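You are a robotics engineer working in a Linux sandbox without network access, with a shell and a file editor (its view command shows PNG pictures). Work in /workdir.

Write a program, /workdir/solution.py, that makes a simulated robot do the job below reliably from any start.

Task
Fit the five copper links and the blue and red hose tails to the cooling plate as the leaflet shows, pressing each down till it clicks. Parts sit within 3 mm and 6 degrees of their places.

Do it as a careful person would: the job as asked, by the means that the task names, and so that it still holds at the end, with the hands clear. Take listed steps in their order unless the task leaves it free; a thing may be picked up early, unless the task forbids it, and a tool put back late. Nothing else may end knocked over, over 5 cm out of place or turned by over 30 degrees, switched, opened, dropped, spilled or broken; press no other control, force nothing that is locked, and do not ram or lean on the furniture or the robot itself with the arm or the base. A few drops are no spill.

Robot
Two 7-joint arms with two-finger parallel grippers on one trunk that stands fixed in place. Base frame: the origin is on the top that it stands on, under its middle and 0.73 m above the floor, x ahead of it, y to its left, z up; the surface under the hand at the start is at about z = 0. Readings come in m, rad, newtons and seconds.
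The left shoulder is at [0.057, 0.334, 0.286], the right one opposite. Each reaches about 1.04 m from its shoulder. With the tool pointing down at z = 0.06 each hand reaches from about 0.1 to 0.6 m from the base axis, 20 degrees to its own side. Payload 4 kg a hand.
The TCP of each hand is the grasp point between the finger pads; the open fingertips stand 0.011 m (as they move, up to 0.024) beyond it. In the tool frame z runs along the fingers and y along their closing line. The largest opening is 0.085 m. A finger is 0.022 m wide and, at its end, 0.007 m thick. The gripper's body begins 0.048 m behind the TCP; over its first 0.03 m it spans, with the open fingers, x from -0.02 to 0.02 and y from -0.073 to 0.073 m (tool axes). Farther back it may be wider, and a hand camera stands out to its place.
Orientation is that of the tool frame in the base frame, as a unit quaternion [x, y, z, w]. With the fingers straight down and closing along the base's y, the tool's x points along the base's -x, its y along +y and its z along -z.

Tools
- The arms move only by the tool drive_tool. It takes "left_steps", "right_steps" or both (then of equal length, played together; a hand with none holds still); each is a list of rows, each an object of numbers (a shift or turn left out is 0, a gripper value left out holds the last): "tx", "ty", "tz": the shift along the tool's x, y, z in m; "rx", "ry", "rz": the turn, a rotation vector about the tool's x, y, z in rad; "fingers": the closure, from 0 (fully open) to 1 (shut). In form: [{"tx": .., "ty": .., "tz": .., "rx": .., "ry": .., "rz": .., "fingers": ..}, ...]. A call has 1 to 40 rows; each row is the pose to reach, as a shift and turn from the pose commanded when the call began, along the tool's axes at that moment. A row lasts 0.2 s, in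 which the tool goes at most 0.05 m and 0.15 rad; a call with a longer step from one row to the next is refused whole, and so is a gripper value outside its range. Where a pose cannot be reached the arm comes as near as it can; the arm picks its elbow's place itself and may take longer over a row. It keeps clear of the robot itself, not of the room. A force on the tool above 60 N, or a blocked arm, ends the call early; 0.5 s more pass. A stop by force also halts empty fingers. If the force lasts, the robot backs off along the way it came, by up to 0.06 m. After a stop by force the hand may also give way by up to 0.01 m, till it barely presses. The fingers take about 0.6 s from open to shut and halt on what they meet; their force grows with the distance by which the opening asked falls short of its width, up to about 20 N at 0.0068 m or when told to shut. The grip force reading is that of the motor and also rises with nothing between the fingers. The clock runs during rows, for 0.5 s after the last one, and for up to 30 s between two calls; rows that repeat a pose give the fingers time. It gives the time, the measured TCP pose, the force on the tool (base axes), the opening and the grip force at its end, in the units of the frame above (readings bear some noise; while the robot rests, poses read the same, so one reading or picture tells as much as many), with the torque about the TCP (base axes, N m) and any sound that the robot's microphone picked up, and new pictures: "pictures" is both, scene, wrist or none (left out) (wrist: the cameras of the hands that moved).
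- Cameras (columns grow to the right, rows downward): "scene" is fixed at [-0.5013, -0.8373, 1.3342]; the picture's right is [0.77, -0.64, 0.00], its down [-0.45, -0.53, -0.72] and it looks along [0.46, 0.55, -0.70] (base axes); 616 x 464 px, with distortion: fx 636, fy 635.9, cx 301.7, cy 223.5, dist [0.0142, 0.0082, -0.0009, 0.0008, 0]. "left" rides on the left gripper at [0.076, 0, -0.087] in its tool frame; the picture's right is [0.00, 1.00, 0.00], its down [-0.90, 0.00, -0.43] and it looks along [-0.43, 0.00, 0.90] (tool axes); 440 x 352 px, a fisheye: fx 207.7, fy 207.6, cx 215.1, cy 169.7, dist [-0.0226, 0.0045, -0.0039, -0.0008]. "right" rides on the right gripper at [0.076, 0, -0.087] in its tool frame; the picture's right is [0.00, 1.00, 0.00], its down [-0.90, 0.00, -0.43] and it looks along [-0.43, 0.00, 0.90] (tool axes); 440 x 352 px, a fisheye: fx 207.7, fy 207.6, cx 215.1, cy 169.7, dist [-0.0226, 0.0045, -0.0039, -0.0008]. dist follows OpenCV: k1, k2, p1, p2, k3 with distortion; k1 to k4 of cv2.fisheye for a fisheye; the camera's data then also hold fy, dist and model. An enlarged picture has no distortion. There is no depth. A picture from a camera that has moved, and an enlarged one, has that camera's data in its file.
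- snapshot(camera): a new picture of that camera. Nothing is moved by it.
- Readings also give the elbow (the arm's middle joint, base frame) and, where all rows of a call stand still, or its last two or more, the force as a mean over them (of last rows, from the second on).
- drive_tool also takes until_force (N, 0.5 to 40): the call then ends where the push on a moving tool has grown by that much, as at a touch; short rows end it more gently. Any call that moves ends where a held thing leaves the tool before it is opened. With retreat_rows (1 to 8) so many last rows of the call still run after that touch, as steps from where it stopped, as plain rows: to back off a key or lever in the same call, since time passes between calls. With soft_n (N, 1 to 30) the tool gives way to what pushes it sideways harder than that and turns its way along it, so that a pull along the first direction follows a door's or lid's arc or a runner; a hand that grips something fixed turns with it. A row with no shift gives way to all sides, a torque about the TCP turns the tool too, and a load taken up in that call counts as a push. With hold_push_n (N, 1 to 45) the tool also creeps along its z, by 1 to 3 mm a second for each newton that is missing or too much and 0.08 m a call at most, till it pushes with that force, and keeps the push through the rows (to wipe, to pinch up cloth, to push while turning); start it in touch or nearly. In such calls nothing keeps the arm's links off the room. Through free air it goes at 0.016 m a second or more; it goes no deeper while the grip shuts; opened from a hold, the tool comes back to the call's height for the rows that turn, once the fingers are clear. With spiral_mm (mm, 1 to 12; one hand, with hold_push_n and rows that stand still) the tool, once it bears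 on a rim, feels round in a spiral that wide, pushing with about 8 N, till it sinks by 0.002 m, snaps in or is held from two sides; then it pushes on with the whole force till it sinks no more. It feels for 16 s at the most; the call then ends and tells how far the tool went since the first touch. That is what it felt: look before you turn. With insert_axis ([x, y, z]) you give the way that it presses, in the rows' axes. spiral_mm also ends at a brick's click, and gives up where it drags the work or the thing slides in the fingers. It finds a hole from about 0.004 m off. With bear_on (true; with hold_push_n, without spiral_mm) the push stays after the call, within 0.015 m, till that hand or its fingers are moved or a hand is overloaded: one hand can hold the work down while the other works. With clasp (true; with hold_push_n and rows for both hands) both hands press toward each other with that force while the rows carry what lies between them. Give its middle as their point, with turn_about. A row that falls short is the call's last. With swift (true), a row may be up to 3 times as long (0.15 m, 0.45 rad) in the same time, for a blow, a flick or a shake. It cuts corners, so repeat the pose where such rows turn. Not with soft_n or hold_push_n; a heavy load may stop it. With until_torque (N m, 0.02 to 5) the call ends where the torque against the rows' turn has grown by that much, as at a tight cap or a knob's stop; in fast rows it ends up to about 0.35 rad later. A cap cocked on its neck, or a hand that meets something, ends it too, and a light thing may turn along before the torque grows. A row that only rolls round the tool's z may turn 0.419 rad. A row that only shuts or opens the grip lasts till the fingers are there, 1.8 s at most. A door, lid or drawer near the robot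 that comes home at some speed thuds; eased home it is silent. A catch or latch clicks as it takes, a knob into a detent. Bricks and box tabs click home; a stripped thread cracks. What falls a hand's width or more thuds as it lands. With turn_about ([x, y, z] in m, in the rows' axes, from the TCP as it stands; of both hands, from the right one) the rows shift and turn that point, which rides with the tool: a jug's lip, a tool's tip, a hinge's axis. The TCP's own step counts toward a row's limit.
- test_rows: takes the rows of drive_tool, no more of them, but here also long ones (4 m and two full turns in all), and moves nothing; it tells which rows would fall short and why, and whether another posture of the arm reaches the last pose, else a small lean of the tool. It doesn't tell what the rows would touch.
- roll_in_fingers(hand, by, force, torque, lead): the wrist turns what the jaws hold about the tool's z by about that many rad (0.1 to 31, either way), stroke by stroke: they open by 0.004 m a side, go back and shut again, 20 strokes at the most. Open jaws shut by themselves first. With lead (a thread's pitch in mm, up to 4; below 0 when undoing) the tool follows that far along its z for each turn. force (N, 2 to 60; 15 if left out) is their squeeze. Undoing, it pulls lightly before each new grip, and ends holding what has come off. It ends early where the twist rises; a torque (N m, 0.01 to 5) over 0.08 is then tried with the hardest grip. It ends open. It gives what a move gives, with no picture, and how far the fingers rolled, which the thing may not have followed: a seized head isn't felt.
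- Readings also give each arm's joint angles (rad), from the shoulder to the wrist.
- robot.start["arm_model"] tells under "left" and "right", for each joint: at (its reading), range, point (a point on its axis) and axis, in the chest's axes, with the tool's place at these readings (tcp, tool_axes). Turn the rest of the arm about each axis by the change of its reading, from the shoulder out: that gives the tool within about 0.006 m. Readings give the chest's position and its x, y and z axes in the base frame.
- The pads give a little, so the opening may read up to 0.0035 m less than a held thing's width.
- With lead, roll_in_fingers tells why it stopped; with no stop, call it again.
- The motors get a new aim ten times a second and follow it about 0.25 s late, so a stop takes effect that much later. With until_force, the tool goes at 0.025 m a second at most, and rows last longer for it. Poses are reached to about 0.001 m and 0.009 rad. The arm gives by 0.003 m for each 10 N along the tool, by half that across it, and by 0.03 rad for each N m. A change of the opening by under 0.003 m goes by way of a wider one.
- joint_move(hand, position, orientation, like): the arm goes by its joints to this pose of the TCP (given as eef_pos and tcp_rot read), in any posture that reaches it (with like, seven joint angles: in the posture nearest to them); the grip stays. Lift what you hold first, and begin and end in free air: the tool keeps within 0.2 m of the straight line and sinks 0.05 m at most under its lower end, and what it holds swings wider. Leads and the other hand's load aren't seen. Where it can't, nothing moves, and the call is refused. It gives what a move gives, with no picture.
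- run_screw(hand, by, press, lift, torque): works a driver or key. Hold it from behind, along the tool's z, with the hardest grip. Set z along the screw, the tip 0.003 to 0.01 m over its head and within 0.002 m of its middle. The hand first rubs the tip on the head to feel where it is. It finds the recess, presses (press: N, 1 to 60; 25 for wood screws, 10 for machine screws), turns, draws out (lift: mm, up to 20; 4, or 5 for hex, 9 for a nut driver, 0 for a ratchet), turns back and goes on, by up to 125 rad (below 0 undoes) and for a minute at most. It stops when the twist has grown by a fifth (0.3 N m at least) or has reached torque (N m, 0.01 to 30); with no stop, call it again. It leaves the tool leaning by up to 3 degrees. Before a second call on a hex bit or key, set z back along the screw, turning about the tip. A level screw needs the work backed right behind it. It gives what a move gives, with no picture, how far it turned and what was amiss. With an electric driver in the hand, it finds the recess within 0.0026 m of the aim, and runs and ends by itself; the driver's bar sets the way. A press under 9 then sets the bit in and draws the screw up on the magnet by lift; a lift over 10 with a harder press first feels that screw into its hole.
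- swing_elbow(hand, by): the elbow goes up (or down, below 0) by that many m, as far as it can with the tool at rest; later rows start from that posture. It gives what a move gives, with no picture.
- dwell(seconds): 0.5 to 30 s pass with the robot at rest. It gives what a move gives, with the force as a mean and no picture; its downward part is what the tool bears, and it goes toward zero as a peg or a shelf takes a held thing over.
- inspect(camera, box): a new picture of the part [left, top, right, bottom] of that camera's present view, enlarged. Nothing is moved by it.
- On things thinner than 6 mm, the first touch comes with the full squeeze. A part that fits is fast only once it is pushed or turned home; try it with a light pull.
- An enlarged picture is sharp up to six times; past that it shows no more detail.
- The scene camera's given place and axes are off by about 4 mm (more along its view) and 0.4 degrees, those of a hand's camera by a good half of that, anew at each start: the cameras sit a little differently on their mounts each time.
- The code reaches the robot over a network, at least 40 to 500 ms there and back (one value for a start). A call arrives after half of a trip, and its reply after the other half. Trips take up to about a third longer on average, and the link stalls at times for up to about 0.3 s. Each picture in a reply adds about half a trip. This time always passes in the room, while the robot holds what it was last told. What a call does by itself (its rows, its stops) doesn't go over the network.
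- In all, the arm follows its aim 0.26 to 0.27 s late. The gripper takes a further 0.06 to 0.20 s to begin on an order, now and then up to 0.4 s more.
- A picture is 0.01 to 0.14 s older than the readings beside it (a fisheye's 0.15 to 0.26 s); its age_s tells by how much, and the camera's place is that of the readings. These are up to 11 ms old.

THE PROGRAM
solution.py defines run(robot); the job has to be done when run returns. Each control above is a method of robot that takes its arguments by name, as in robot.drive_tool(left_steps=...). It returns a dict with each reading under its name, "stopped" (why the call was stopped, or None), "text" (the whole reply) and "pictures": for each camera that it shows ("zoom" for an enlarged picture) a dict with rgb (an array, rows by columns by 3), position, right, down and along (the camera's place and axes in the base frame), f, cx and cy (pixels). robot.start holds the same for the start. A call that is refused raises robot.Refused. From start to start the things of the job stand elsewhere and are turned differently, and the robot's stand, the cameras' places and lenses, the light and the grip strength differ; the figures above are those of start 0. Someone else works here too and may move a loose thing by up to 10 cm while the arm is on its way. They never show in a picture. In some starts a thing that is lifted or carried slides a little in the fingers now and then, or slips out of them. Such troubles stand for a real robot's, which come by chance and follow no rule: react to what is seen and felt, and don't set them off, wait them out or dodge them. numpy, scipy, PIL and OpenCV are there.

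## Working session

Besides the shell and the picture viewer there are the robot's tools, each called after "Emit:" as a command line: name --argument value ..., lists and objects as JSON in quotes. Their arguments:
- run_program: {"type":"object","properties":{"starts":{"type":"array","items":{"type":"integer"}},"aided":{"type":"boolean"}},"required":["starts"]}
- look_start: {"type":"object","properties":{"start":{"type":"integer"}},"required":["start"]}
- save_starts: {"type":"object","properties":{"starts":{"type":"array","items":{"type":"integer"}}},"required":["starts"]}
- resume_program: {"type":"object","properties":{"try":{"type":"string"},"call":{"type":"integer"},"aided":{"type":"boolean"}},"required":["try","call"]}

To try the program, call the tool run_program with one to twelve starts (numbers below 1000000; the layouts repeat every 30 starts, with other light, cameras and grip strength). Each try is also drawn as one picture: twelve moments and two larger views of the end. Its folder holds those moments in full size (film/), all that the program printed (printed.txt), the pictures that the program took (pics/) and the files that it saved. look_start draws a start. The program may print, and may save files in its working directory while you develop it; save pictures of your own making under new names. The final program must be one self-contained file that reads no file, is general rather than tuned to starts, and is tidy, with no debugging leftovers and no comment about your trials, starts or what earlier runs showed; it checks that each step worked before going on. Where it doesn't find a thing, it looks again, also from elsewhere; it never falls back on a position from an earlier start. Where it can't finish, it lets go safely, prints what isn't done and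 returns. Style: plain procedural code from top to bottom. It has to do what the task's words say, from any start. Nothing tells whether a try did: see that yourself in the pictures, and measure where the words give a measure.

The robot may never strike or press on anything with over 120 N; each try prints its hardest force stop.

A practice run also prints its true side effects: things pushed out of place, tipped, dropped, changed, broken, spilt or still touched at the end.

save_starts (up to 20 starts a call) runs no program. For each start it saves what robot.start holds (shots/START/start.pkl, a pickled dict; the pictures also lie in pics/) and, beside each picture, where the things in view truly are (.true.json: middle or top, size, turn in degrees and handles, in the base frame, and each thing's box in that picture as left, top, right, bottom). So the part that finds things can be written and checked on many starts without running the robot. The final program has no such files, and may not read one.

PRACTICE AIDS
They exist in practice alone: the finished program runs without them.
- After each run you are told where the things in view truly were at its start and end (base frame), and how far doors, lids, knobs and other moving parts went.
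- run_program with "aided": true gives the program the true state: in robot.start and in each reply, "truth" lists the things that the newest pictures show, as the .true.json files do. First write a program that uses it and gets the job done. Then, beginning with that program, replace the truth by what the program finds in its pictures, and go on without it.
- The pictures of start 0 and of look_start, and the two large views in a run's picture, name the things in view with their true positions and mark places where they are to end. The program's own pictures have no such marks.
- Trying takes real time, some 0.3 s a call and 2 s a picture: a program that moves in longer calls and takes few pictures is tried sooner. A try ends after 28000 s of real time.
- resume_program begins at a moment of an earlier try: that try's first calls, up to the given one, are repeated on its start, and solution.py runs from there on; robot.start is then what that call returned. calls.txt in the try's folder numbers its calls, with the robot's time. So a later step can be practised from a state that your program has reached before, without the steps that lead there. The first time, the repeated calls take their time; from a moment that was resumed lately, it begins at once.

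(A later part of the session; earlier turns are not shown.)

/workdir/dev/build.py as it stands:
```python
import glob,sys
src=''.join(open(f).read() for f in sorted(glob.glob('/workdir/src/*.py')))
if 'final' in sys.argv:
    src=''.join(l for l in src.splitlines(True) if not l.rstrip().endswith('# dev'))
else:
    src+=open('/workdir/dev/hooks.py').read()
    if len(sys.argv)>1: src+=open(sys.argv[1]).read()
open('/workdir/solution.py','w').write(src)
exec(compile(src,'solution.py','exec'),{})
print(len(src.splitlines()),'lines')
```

```bash
cd /workdir && sed -n 860,1281p solution.py
```

```text
        depths = [(0.01, 0.8)]
        if abs(np.sin(pitch)) > 0.8:
            depths += [((past - 0.011 * abs(np.cos(pitch))) / abs(np.sin(pitch)), 4 - 400 * past)
                       for past in (0.0075, 0.0055)]
        for depth, cost in depths:
            yield pinch((x, 0, 0.0145), 0, spin, pitch), depth, SOCKET, cost + abs(np.cos(spin))


def chance_pinches(job, kind, pose):
    """Pinches drawn at random from about straight above, for a part in a tight spot.

    They close across a round piece, given by its middle and half its axis, or over the whole part.
    """
    if kind == "link":
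        pieces = [((x, 0, 0.011), (0, 0, 0.004), SOCKET) for x in (-PITCH / 2, PITCH / 2)]
        pieces += [((0, 0, BAR), (0.008, 0, 0), 2 * TUBE), ((0, 0, 0.011), (1e-6, 0, 0), PITCH + SOCKET)]
    else:
        pieces = [((0, 0, 0.011), (0, 0, 0.004), SOCKET), ((0, 0, 0.043), (0, 0, 0.005), BARB),
                  ((0, 0, TAIL / 2), (0, 0, 1e-6), TAIL)]
    for middle, half, width in pieces * 1000:
        down = np.r_[job.random.normal(0, job.random.uniform(0.05, 0.5), 2), -1] @ pose[:3, :3]
        closing = job.random.choice((-1, 1)) * (np.array(half) if width > SOCKET else np.cross(half, down))
        across = np.cross(closing, down)
        pinch = frame(middle + job.random.uniform(-1, 1) * np.array(half))
        pinch[:3, :3] = np.transpose([axis / norm(axis) for axis in (across, closing, np.cross(across, closing))])
        aside, depth = job.random.uniform((-0.008, 0.0025), (0.008, 0.009))
        yield pinch @ frame((aside, 0, 0)), depth, width, 5 - 400 * depth + 100 * abs(aside)


def make_grips(kind, candidates, rooms):
    """The pinches in which the fingers touch nothing else of the part, as grips grouped by their opening.

    Each room is how much wider than the piece the fingers open, with a cost.
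    """
    groups, points = {}, corners(SHAPES[kind])
    for pose, depth, width, cost in candidates:
        axis = pose[:3, 0] if width > SOCKET else (1, 0, 0) if width < BARB else (0, 0, 1)
        pivot = pose.copy()
        pivot[:3, :3] = np.c_[axis, pose[:3, 1], np.cross(axis, pose[:3, 1])]
        x, y, z = apply(inv(pose), points).T
        swept = (abs(x) < 0.013) & (z < depth + 0.002) & (abs(y) > width / 2 + 0.0005)
        thickness = np.interp(depth - z[swept], (0, 0.015, 0.04), (0.008, 0.014, 0.021))
        beside = np.min(abs(y[swept]) - thickness, initial=1)
        slant = np.pi - tilt_of(pose)
        aims = ["lie"] + ["stand"] * int(slant < 1.2) + ["seat"] * int(slant < 0.55 and width < SOCKET)
        for room, extra in rooms:
            if beside > (width + room) / 2:
                groups.setdefault(width + room, []).append(SimpleNamespace(
                    pose=backed(pose, fingertip(width) - depth), pivot=pivot, width=width,
                    opening=width + room, cost=cost + extra, aims=aims))
    return list(groups.values())


def slant_of(grip):
    """Angle between the fingers and the part's sockets."""
    return np.pi - tilt_of(grip.pose)


def spun(kind, pose):
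    """The poses in which a part looks the same as in this one."""
    up = pose[2, :3] + 0.01 * pose[0, :3]
    angles = (0, np.pi) if kind == "link" else np.arctan2(-up[0], up[1]) + np.arange(24) * np.pi / 12
    return np.array([pose @ frame(turn=(0, 0, angle)) for angle in angles])


def surroundings(job, part):
    """Height maps of everything but this part, spread sideways by each of the margins."""
    heights = relief(placed(KIT_SHAPE, job.plate) + robot_shape(job) + known_shape(job, part))
    maps = []
    for margin in MARGINS:
        disc = cv2.getStructuringElement(cv2.MORPH_ELLIPSE, (2 * round(abs(margin) / MAP_STEP) + 1,) * 2)
        maps.append(cv2.dilate(heights, disc) if margin > 0 else cv2.erode(heights, disc) + margin)
    return np.dstack(maps)


def arm_costs(job, hand, tools):
    """How awkward each tool pose is for the arm; infinite if it is out of reach."""
    out, bearing, twist = wrist_of(job, hand, tools)
    reach, lean = norm(out, axis=1), np.pi - tilt_of(tools)
    apart = norm((out + job.shoulder[hand] - job.shoulder[OTHER[hand]])[:, :2], axis=1)
    inward = -np.sum(tools[:, :2, 2] * out[:, :2], axis=1) / norm(out[:, :2], axis=1)
    bend = np.arcsin(np.clip(inward, -1, 1)) + np.interp(reach, (0.25, 0.5, 0.72), (0.3, 1, 1.5)) + out[:, 2] / reach
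    costs = (2 * ramp(reach, 0.55, 0.72) + 2 * ramp(reach, 0.3, 0.25) + 4 * ramp(apart, 0.3, 0.19)
             + 0.1 * abs(twist) + 3 * ramp(abs(twist), 1.9, 2.8) + 3 * ramp(bend, 1.7, 2.2)
             + 0.5 * lean + 4 * ramp(lean, 0.5, 1.1) * ramp(SIDE[hand] * bearing, 0.3, 0.9))
    for failed in job.failures[hand]:
        costs += 4 * ramp(norm((tools - failed) * (1, 1, 1, 10), axis=(1, 2)), 1.2, 0.2)
    usable = (abs(reach - 0.487) < 0.233) & (out[:, 0] > -0.05) & (apart > 0.19)
    return np.where(usable & (abs(twist) < 2.8) & (lean < 1.2) & (bend < 2.2), costs, np.inf)


def pose_costs(job, hand, tools, grip, heights):
    """How awkward each tool pose is for the arm and how tight for the hand; infinite if impossible."""
    costs, tightness = arm_costs(job, hand, tools), np.zeros(len(tools))
    swept = hand_points(grip.width, grip.opening)
    swept = np.vstack([swept, swept[::3] - (0, 0, APPROACH / 2), swept[::3] - (0, 0, APPROACH)])
    for points in (swept[swept[:, 2] > -0.03][::9], swept):
        usable = np.isfinite(costs + tightness)
        points = points @ tools[usable, :3, :3].transpose(0, 2, 1) + tools[usable, None, :3, 3]
        free = (points[..., 2:] - 0.001 > look_up(heights, MAP_CORNER, MAP_STEP, points)).all(1)
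        tightness[usable] = MARGIN_COSTS[free.sum(1)]
    return costs + tightness


def free_spots(heights, near):
    """Open, level places to set a part down, with a cost each."""
    level = cv2.morphologyEx(heights, cv2.MORPH_GRADIENT, np.ones((3, 3), np.uint8)) < 0.001
    room = cv2.distanceTransform(level.astype(np.uint8), cv2.DIST_L2, 3) * MAP_STEP
    spots = box(np.arange(0.22, 0.43, 0.02), np.arange(-0.45, 0.46, 0.02), (0,))
    spots[:, 2] = look_up(heights, MAP_CORNER, MAP_STEP, spots)
    room = look_up(room, MAP_CORNER, MAP_STEP, spots)
    costs = 6 * ramp(room, 0.08, 0.04) + 4 * norm(spots - near, axis=1) + 2 * (spots[:, 2] < 0.006)
    costs[(room < 0.042) | (spots[:, 2] > 0.02)] = np.inf
    chosen = []
    while np.isfinite(costs.min()) and len(chosen) < 8:
        best = np.argmin(costs)
        chosen.append((spots[best], costs[best]))
        costs[norm(spots - spots[best], axis=1) < 0.07] = np.inf
    return chosen


def resting(part, turns, heights):
    """Poses in which the part, turned in these ways, touches down at a free spot, and their costs."""
    poses, costs = [], []
    for turn, (spot, cost) in product(turns, free_spots(heights[..., 1], part.pose[:3, 3])):
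        rest = frame(turn=turn) @ frame((0, 0, -0.03))
        rest = raised(rest, -apply(rest, corners(SHAPES[part.kind]))[:, 2].min())
        poses += [frame(spot, (0, 0, heading)) @ rest for heading in np.arange(12) * np.pi / 6]
        costs += [cost] * 12
    return np.reshape(poses, (-1, 4, 4)), np.array(costs)


def places_for(job, part, aim, seat, heights):
    """Poses that a part may be brought to, and their costs: on its seat, standing or lying.

    To lie, it is laid flat where it can be stood up afterwards, or else left to topple.
    """
    if aim == "seat":
        poses = spun(part.kind, seat)
        return poses, np.zeros(len(poses))
    if aim == "stand":
        return resting(part, [(0, 0, 0)], heights)
    tilt = 1.71 if part.kind == "link" else 1.6
    flat, costs = resting(part, [(tilt, 0, 0), (-tilt, 0, 0)], heights)
    raisers = [grip for group in GRIPS[part.kind] for grip in group
               if 0.9 < slant_of(grip) < 1.1 and grip.cost < 1.1 and grip.pose[2, 0] > 0]
    costs += np.min([pose_costs(job, hand, flat @ frame(turn=(0, 0, spin)) @ grip.pose, grip, heights)
                     for hand in HANDS for spin in (0, np.pi) for grip in raisers], axis=0)
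    propped, more = resting(part, [rotvec(part.pose)], heights)
    return np.vstack([flat, raised(propped, 0.006)]), np.r_[costs, more + 5]


def by_cost(plan):
    return plan.cost


def plan_for(job, part, aim, seat):
    """The cheapest way to take a part and bring it to the aim.

    A hose tail is best seated with its side toward the other hand, whose camera then sees any lean.
    """
    heights = surroundings(job, part)
    starts, plans = spun(part.kind, part.pose), []
    choices = [(group, starts) for group in GRIPS[part.kind]]
    if aim == "lie":
        groups = make_grips(part.kind, chance_pinches(job, part.kind, starts[0]), ((0.009, 1.5), (0.005, 3)))
        choices += [(group, starts[:1]) for group in groups]
    for hand, (group, starts) in product(HANDS, choices):
        grips = [grip for grip in group if aim in grip.aims]
        if grips:
            tools = starts[:, None] @ np.array([grip.pose for grip in grips])
            costs = pose_costs(job, hand, tools.reshape(-1, 4, 4), grips[0], heights).reshape(len(starts), -1)
            plans += [SimpleNamespace(part=part, aim=aim, hand=hand, grip=grip, start=starts[np.argmin(column)],
                                      cost=grip.cost + column.min()) for grip, column in zip(grips, costs.T)]
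    best = SimpleNamespace(cost=np.inf)
    places, costs = places_for(job, part, aim, seat, heights)
    for plan in sorted(plans, key=by_cost)[:200]:
        if plan.cost + costs.min(initial=np.inf) >= best.cost:
            break
        tools = np.vstack([plan.start[None], places]) @ plan.grip.pose
        headings = sum(wrist_of(job, plan.hand, tools)[1:])
        leave = costs + pose_costs(job, plan.hand, tools[1:], plan.grip, heights)
        leave += 0.2 * abs(headings[1:] - headings[0])
        if aim == "seat" and part.kind != "link":
            leave += 2.5 * ramp(-SIDE[plan.hand] * np.sin(headings[1:]), 0.1, 0.9)
        plan.place, plan.cost = places[np.argmin(leave)], plan.cost + leave.min()
        best = min(best, plan, key=by_cost)
    return best


def best_plan(job, kind, seat):
    """The next move toward seating a part of this kind, or None.

    Loose parts on the plate go first. A part that cannot go straight to its seat is stood up in
    the open; one that cannot be stood up is laid in the open; failing that, a neighbour makes way.
    """
    own = [part for part in job.loose if part.kind == kind]
    on_plate = [part for part in job.loose
                if np.all(abs(apply(inv(job.plate), middle_of(part.pose))[:2]) < (0.07, 0.155))]
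    near = [part for part in job.loose if any(0 < norm((part.pose - other.pose)[:3, 3]) < 0.1 for other in own)]
    plans = [SimpleNamespace(cost=np.inf)]
    for parts, limit in ((on_plate, 25), (own, 12), (near, 12)):
        for aim, most in (("seat", 11), ("stand", 11), ("lie", limit)):
            plans += [plan_for(job, part, aim, seat) for part in parts if aim != "seat" or part.kind == kind]
            best = min(plans, key=by_cost)
            if best.cost < most:
                return best
    return best if best.cost < 30 else None


GRIPS = {kind: make_grips(kind, pinches(kind), ((0.02, 0), (0.009, 1.5))) for kind in SHAPES}


# ---------------------------------------------------------------- the job

def holds(job, hand):
    return job.state[hand + "_grip_width"] > 0.005


def let_go(job, hand, grip):
    """Open the fingers a little and draw the hand back."""
    set_fingers(job, hand, max(grip.opening, job.state[hand + "_grip_width"] + 0.008))
    move(job, hand, [backed(tool_pose(job, hand), APPROACH)])


def get_ready(job, plan):
    """Bring the open hand before the part, if the arm can follow the whole plan."""
    hand, grip = plan.hand, plan.grip
    grasp, release = plan.start @ grip.pose, plan.place @ grip.pose
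    ready = backed(grasp, APPROACH)
    stops = [cruising(ready), ready, grasp, raised(grasp, 0.06), raised(release, 0.06), release]
    care = {"until_force": 6} if plan.cost > 6 else {}
    park(job, OTHER[hand], [grasp, release])
    swung = swing(job, hand, stops[0])
    if within_reach(job, hand, stops, grip.opening):
        if (swung or move(job, hand, stops[:1])) and move(job, hand, [ready], grip.opening, **care):
            return True
    elif within_reach(job, hand, stops[:4], grip.opening):
        grasp = release
    job.failures[hand].append(grasp)
    return False


def take(job, plan):
    """Check from close by that the part is where it was seen, and grip it; true if it is held."""
    hand, grip, part = plan.hand, plan.grip, plan.part
    view = close_view(job, hand, middle_of(part.pose))
    pose, match = fit_shape(job, SHAPES[part.kind], plan.start, [view], known_shape(job, part), trust=0.1)
    shift = norm(middle_of(pose) - middle_of(plan.start))
    if shift < np.interp(match[0], (0.5, 0.8, 0.9), (0, 0.003, 0.012)):
        part.pose = plumbed(pose)
        grasp = part.pose @ grip.pose
        if move(job, hand, [backed(grasp, APPROACH - 0.01)]):
            creep(job, hand, grasp, 5)
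        if norm((tool_pose(job, hand) - grasp)[:3, 3]) < 0.004:
            set_fingers(job, hand, 0)
            if abs(job.state[hand + "_grip_width"] - grip.width) < 0.005:
                return True
        let_go(job, hand, grip)
    job.failures[hand].append(plan.start @ grip.pose)
    return False


def carry(job, hand, part, grip, place):
    """Take the held part to above a place, no higher than it must go to clear what lies between."""
    here, heights = tool_pose(job, hand), surroundings(job, part)
    way = [here] + route(job, hand, [here, place @ grip.pose], pace=0.6)
    load, fingers = apply(inv(grip.pose), corners(SHAPES[part.kind])), hand_points(grip.width, grip.opening)
    room = np.array([min(height_over(heights[..., -1], apply(pose, load)).min(),
                         height_over(heights[..., 2], apply(pose, fingers)).min()) for pose in way])
    apart = abs(np.arange(len(way)) - np.arange(len(way))[:, None])
    lifts = np.max(CLEARANCE - room - 0.015 * np.maximum(apart - 2, 0), axis=1, initial=0)
    way = [raised(pose, lift) for pose, lift in zip(way, lifts)]
    drive(job, hand, route(job, hand, [here, way[0]], pace=0.6) + way[1:] + way[-1:] * 3, batch=10)


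def grip_as_seen(job, hand, part, grip):
    """The grip with the part where both cameras see it in the fingers, or None."""
    tool = tool_pose(job, hand)
    guess = tool @ inv(grip.pose)
    fingers = [points for points, _ in finger_shape(grip.width)]
    shade = placed([(np.vstack(fingers[k:k + 2]), None) for k in (0, 2, 4) if grip.width < 0.015], tool)
    views = [close_view(job, side, middle_of(guess)) for side in (hand, OTHER[hand])]
    metal = COLOUR["copper" if part.kind == "link" else "brass"]
    for view in views:
        dim = (view["rgb"].max(2) < 100) & (view["colours"][..., metal] < 0.6)
        view["clear"] *= ~(outline(job, view, shade, 0) & dim)
    trust = np.array([0.02, 5, 0.02, 0.05, 0.05 if part.kind == "link" else 0.2, 5])
    others, best, best_match = known_shape(job, part), None, 1.15
    for turn in 0.45 * np.array([(0, 0, 0), (0, 1, 0), (0, -1, 0), (1, 0, 0), (-1, 0, 0), (0, 2, 0), (0, -2, 0)]):
        start = guess @ grip.pivot @ frame(turn=turn) @ inv(grip.pivot)
        pose, match = fit_shape(job, SHAPES[part.kind], start, views, others, (5, 3, 1.5, 0.7), trust, grip.pivot)
        if match.sum() > best_match:
            best, best_match = SimpleNamespace(**dict(vars(grip), pose=inv(pose) @ tool)), match.sum() + 0.12
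        if best_match > 1.9:
            break
    return best


def press(job, hand, grip, seat):
    """Press the held part down its stubs; true if it went home and withstands a light pull.

    A press that ends off the mark may have pushed the plate along, which calls for a new survey.
    """
    axis = (-grip.pose[2, :3]).tolist()
    drive(job, hand, [tool_pose(job, hand)] * 5, hold_push_n=10, spiral_mm=4, insert_axis=axis)
    clicked = "snap" in str(job.state.get("heard"))
    if not clicked and holds(job, hand):
        creep(job, hand, raised(tool_pose(job, hand), -0.006), 10, step=0.001)
        clicked = "snap" in str(job.state.get("heard"))
    off = (tool_pose(job, hand) @ inv(grip.pose) - seat)[:3, 3]
    job.in_doubt |= not clicked or norm(off[:2]) > 0.0015
    free = creep(job, hand, raised(tool_pose(job, hand), 0.006), 4 if clicked else 9, step=0.001)
    return (clicked or off[2] < 0.002) and not free and holds(job, hand)


def insert(job, hand, grip, seat):
    """Lower the held part onto its stubs and press it home; true if it sits fast."""
    above = raised(seat @ grip.pose, STUB_TOP - SEAT + 0.002)
    if not (move(job, hand, [raised(above, 0.012)]) and holds(job, hand)):
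        return False
    creep(job, hand, above, 4, step=0.003)
    return holds(job, hand) and press(job, hand, grip, seat)


def set_down(job, hand, part, grip, place):
    """Bring the part to a place and lower it till it rests."""
    carry(job, hand, part, grip, place)
    if holds(job, hand):
        creep(job, hand, raised(place, 0.008) @ grip.pose, 2.5, step=0.004)
        if not job.state["stopped"]:
            creep(job, hand, raised(place, -0.02) @ grip.pose, 2.5, step=0.0014)
    part.pose = plumbed(tool_pose(job, hand) @ inv(grip.pose))


def put_aside(job, plan, grip):
    """Set the held part down in the open, in whatever way its grip allows, or else where it was."""
    hand, part = plan.hand, plan.part
    part.pose, heights = tool_pose(job, hand) @ inv(grip.pose), surroundings(job, part)
    for aim in ("stand", "lie"):
        places, costs = places_for(job, part, aim, None, heights)
        costs = costs + pose_costs(job, hand, places @ grip.pose, grip, heights)
        if costs.min(initial=np.inf) < 15:
            return set_down(job, hand, part, grip, places[np.argmin(costs)])
    return set_down(job, hand, part, grip, plan.start)


def bring(job, plan):
    """Bring the held part to its planned place, or else aside; true if it ends seated."""
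    hand, grip, part = plan.hand, plan.grip, plan.part
    on_stubs = np.any(norm((spun(part.kind, part.pose) - plan.place) * (1, 1, 1, 100), axis=(1, 2)) < 0.4)
    if plan.aim == "seat" and on_stubs and press(job, hand, grip, plan.place):
        return True
    for attempt in range(4):
        carry(job, hand, part, grip, plan.place)
        if not holds(job, hand):
            return False
        if plan.aim == "seat":
            park(job, OTHER[hand])
        seen = grip_as_seen(job, hand, part, grip)
        if attempt and not seen:
            break
        grip = seen or grip
        cost = pose_costs(job, hand, np.array([plan.place @ grip.pose]), grip, surroundings(job, part))
        if not np.isfinite(cost[0]) or (plan.aim == "seat" and slant_of(grip) > 0.8):
            break
        if plan.aim != "seat":
            set_down(job, hand, part, grip, plan.place)
            return False
        if insert(job, hand, grip, plan.place):
            return True
        if not holds(job, hand):
            return False
    put_aside(job, plan, grip)
    return False


def fit_step(job, kind, seat):
    """Get a part of this kind onto a seat of the plate; true if one went home."""
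    vain_surveys = 0
    for _ in range(40):
        if job.in_doubt:
            survey(job)
        plan = best_plan(job, kind, job.plate @ seat)
        if plan is None:
            vain_surveys += 1
            if vain_surveys > 4:
                break
            job.in_doubt, job.failures = True, {hand: [] for hand in HANDS}
        elif not get_ready(job, plan):
            continue
        elif not take(job, plan):
            job.in_doubt = True
        else:
            seated = bring(job, plan)
            if not holds(job, plan.hand):
                print(f"A part slipped out of the {plan.hand} hand; looking for it.")
                job.in_doubt = True
            let_go(job, plan.hand, plan.grip)
            if seated:
                plan.part.pose = plan.place
                job.loose = [part for part in job.loose if part is not plan.part]
                job.fitted.append(plan.part)
                return True
    return False


def run(robot):
    # Until the plate is found and calibrated, its pose only tells the hands where to park.
    job = SimpleNamespace(robot=robot, state=robot.start, random=np.random.default_rng(0), gain=None,
                          plate=frame((0.3, 0, FACE_HEIGHT)), calibrated=False, in_doubt=True, loose=[], fitted=[],
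                          correction={hand: np.eye(4) for hand in HANDS}, failures={hand: [] for hand in HANDS})
    job.shoulder = {hand: np.add(robot.start["chest position"], robot.start["arm_model"][hand]["point"][1])
                    for hand in HANDS}
    job.mount = {hand: inv(tool_pose(job, hand)) @ given_pose(robot.start["pictures"][hand]) for hand in HANDS}
    for _, kind, x, y in LEAFLET_STEPS:
        if not fit_step(job, kind, frame((x, y, SEAT), (0, 0, np.pi / 2))):
            break
    for hand in HANDS:
        park(job, hand)
    left_out = [step[0] for step in LEAFLET_STEPS[len(job.fitted):]]
    print("Not done: " + ", ".join(left_out) if left_out else "All seven parts are home.")
```

View /tmp/m224.png

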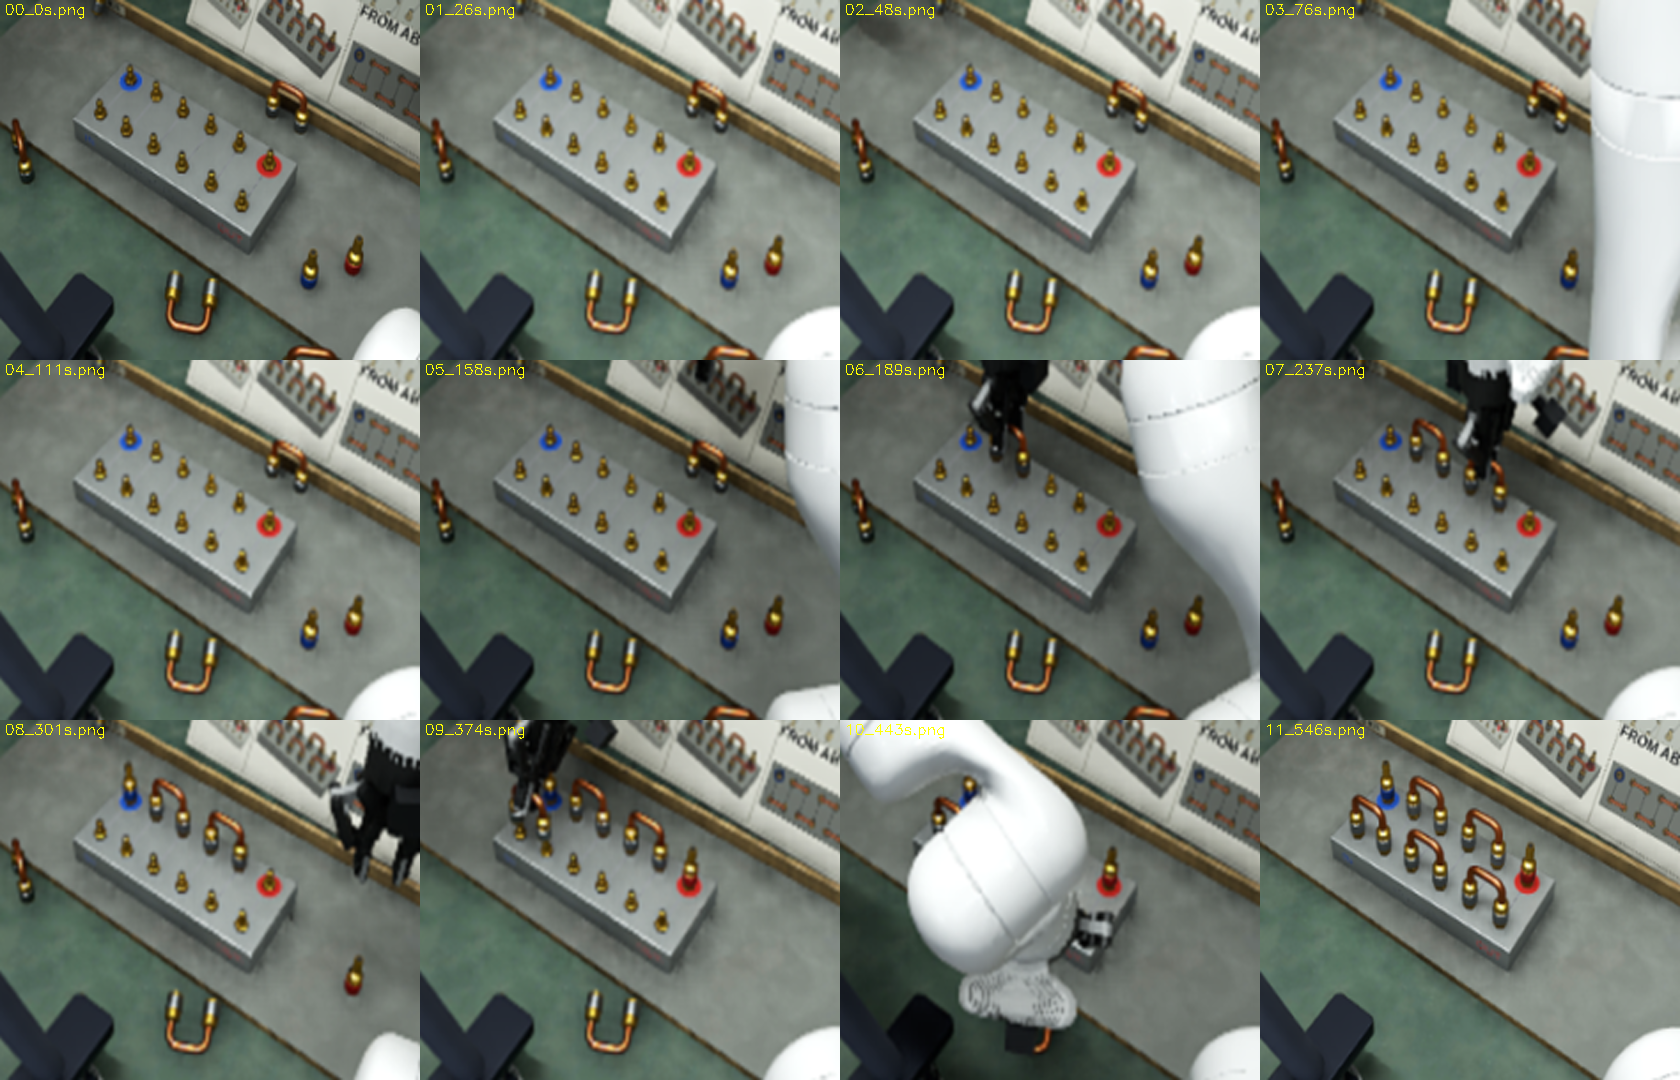

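```bash
cd /workdir && python3 - <<'E'
import glob, cv2, numpy as np
fs=sorted(glob.glob('runs/023_start224/film/*'))
for f in fs:
    im=cv2.imread(f).astype(float)
    c=im[170:250,330:400]
    m=(c[...,2]>1.9*c[...,1])&(c[...,2]>130)&(c[...,0]>c[...,1]*.75)
    ys,xs=np.nonzero(m)
    print(f[-12:],len(xs),(xs.mean().round(2),ys.mean().round(2),xs.max(),ys.max()) if len(xs) else None)
E
awk '{printf "%s:%s:%s ", $1,$2,substr($4,1,2)}' runs/023_start224/calls.txt | tail -c 1800; ls runs/023_start224/pics | tail -30
```

```text
lm/00_0s.png 68 (np.float64(32.46), np.float64(40.07), np.int64(39), np.int64(44))
m/01_26s.png 47 (np.float64(32.11), np.float64(40.26), np.int64(39), np.int64(43))
m/02_48s.png 47 (np.float64(32.11), np.float64(40.26), np.int64(39), np.int64(43))
m/03_76s.png 45 (np.float64(32.07), np.float64(40.07), np.int64(39), np.int64(43))
/04_111s.png 48 (np.float64(32.06), np.float64(40.19), np.int64(39), np.int64(43))
/05_158s.png 50 (np.float64(32.26), np.float64(40.0), np.int64(39), np.int64(44))
/06_189s.png 38 (np.float64(31.45), np.float64(40.5), np.int64(38), np.int64(44))
/07_237s.png 48 (np.float64(32.12), np.float64(39.92), np.int64(39), np.int64(44))
/08_301s.png 48 (np.float64(32.08), np.float64(39.88), np.int64(39), np.int64(43))
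/09_374s.png 50 (np.float64(32.44), np.float64(39.9), np.int64(39), np.int64(43))
/10_443s.png 45 (np.float64(32.22), np.float64(40.2), np.int64(39), np.int64(44))
/11_546s.png 57 (np.float64(30.98), np.float64(38.63), np.int64(38), np.int64(42))
80:215.4:dr 81:217.4:dr 82:220.3:dr 83:223.2:dr 84:224.6:dr 85:226.7:jo 86:227.0:in 87:227.6:in 88:231.6:dr 89:233.8:dr 90:236.7:dr 91:238.3:dr 92:239.9:dr 93:242.2:dr 94:244.5:jo 95:246.8:dr 96:253.4:jo 97:253.8:te 98:256.3:dr 99:256.6:in 100:259.1:dr 101:262.2:dr 102:264.1:dr 103:267.1:dr 104:270.0:dr 105:272.1:dr 106:273.8:jo 107:274.2:in 108:274.8:in 109:277.8:dr 110:279.9:dr 111:283.0:dr 112:284.7:dr 113:286.6:dr 114:288.9:dr 115:291.8:dr 116:297.1:jo 117:300.9:jo 118:301.3:te 119:303.7:dr 120:304.1:in 121:306.5:dr 122:309.7:dr 123:311.6:dr 124:314.7:dr 125:317.6:dr 126:320.3:dr 127:320.6:in 128:321.2:in 129:324.3:dr 130:326.4:dr 131:329.3:dr 132:330.9:dr 133:332.7:dr 134:335.0:dr 135:337.7:dr 136:345.5:jo 137:350.4:jo 138:350.8:te 139:353.3:dr 140:353.6:in 141:356.0:dr 142:359.3:dr 143:361.2:dr 144:364.1:dr 145:367.0:dr 146:368.1:dr 147:368.4:in 148:368.9:in 149:371.8:dr 150:373.9:dr 151:378.2:dr 152:379.7:dr 153:381.5:dr 154:383.8:dr 155:386.5:dr 156:392.9:jo 157:393.3:te 158:395.8:dr 159:396.1:in 160:398.9:dr 161:401.9:dr 162:403.8:dr 163:406.9:dr 164:409.7:dr 165:412.6:dr 166:415.4:dr 167:416.7:dr 168:417.1:in 169:417.6:in 170:420.8:dr 171:422.9:dr 172:426.1:dr 173:427.7:dr 174:429.5:dr 175:431.8:dr 176:434.8:jo 177:437.0:dr 178:442.4:jo 179:442.7:te 180:449.4:dr 181:449.7:in 182:452.2:dr 183:455.2:dr 184:457.2:dr 185:460.1:dr 186:463.0:dr 187:465.9:dr 188:468.7:dr 189:470.0:dr 190:470.4:in 191:470.9:in 192:475.0:dr 193:477.7:dr 194:481.1:dr 195:483.5:dr 196:485.2:dr 197:487.4:dr 198:490.6:dr 199:497.4:jo 200:502.1:jo 201:502.6:te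 202:505.1:dr 203:505.4:in 204:507.9:dr 205:511.2:dr 206:513.2:dr 207:516.1:dr 208:518.9:dr 209:521.6:dr 210:522.0:in 211:522.5:in 212:525.4:dr 213:527.2:dr 214:534.3:dr 215:535.8:dr 216:537.5:dr 217:539.7:dr 218:541.9:dr 219:546.3:jo 150_zoom.json
150_zoom.png
158_zoom.json
158_zoom.png
159_zoom.json
159_zoom.png
173_zoom.json
173_zoom.png
180_zoom.json
180_zoom.png
181_zoom.json
181_zoom.png
194_zoom.json
194_zoom.png
203_zoom.json
203_zoom.png
205_zoom.json
205_zoom.png
218_zoom.json
218_zoom.png
228_zoom.json
228_zoom.png
229_zoom.json
229_zoom.png
242_zoom.json
242_zoom.png
249_zoom.json
249_zoom.png
250_zoom.json
250_zoom.png
```

```bash
cd /workdir && ls runs/023_start224/pics/*.png | tail -8; python3 - <<'E'
import glob, cv2, numpy as np
fs=sorted(glob.glob('runs/023_start224/pics/*.png'))[-6:]
t=[cv2.resize(cv2.imread(f),(480,480)) for f in fs]
for f,c in zip(fs,t): cv2.putText(c,f.split('/')[-1],(4,14),0,.5,(0,255,255),1)
cv2.imwrite('/tmp/z224.png',np.vstack([np.hstack(t[:3]),np.hstack(t[3:])]))
E
```

```text
runs/023_start224/pics/203_zoom.png
runs/023_start224/pics/205_zoom.png
runs/023_start224/pics/218_zoom.png
runs/023_start224/pics/228_zoom.png
runs/023_start224/pics/229_zoom.png
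runs/023_start224/pics/242_zoom.png
runs/023_start224/pics/249_zoom.png
runs/023_start224/pics/250_zoom.png
```

View /tmp/z224.png

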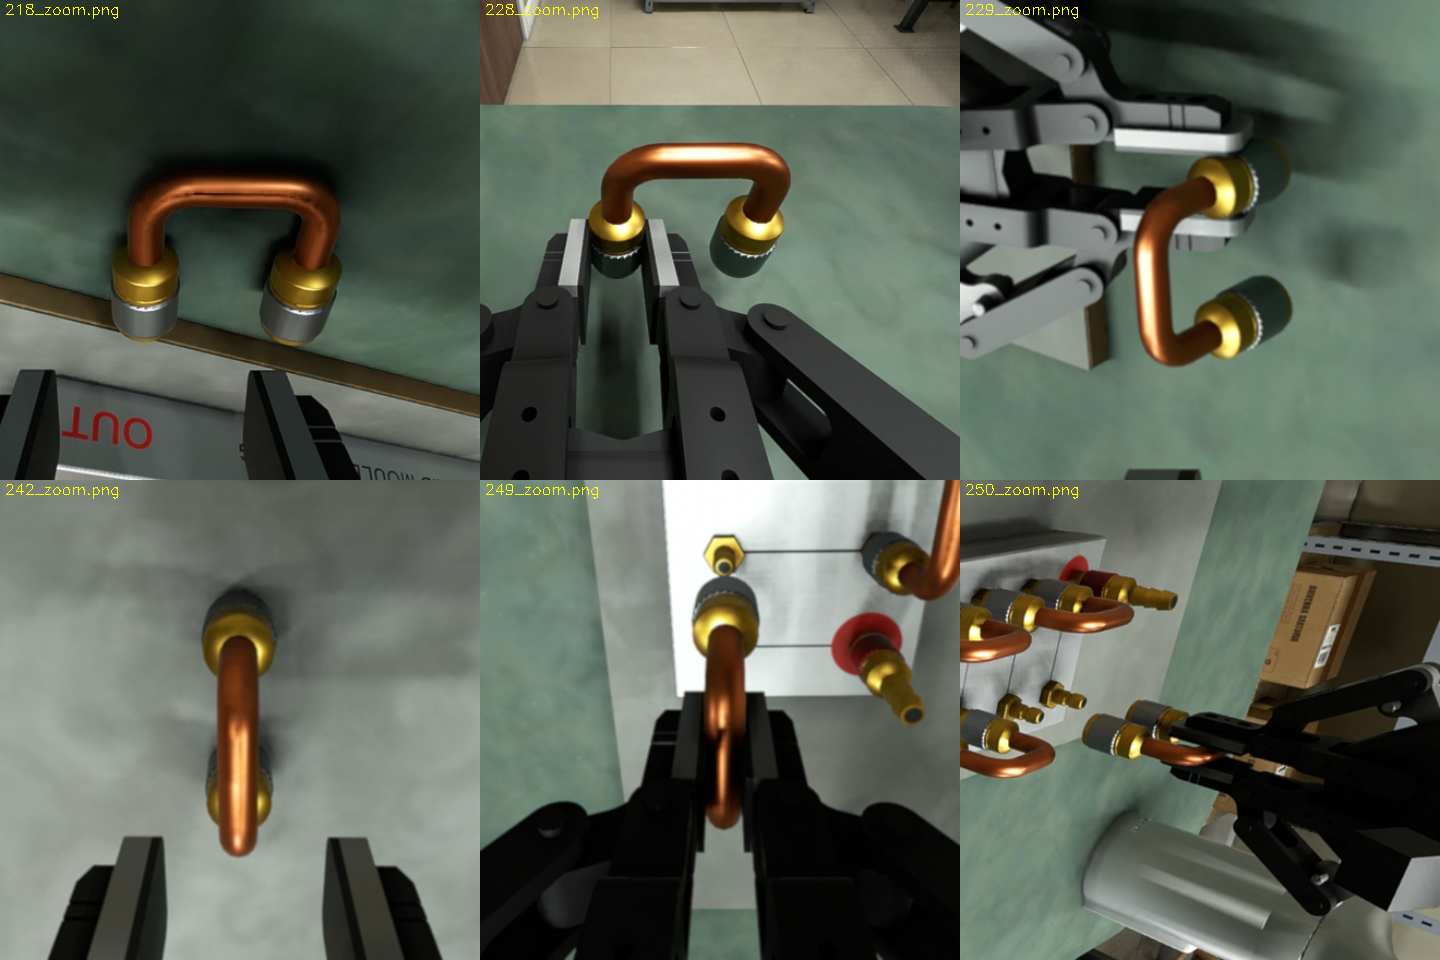

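```bash
cd /workdir && python3 dev/build.py
```

```text
1352 lines
```

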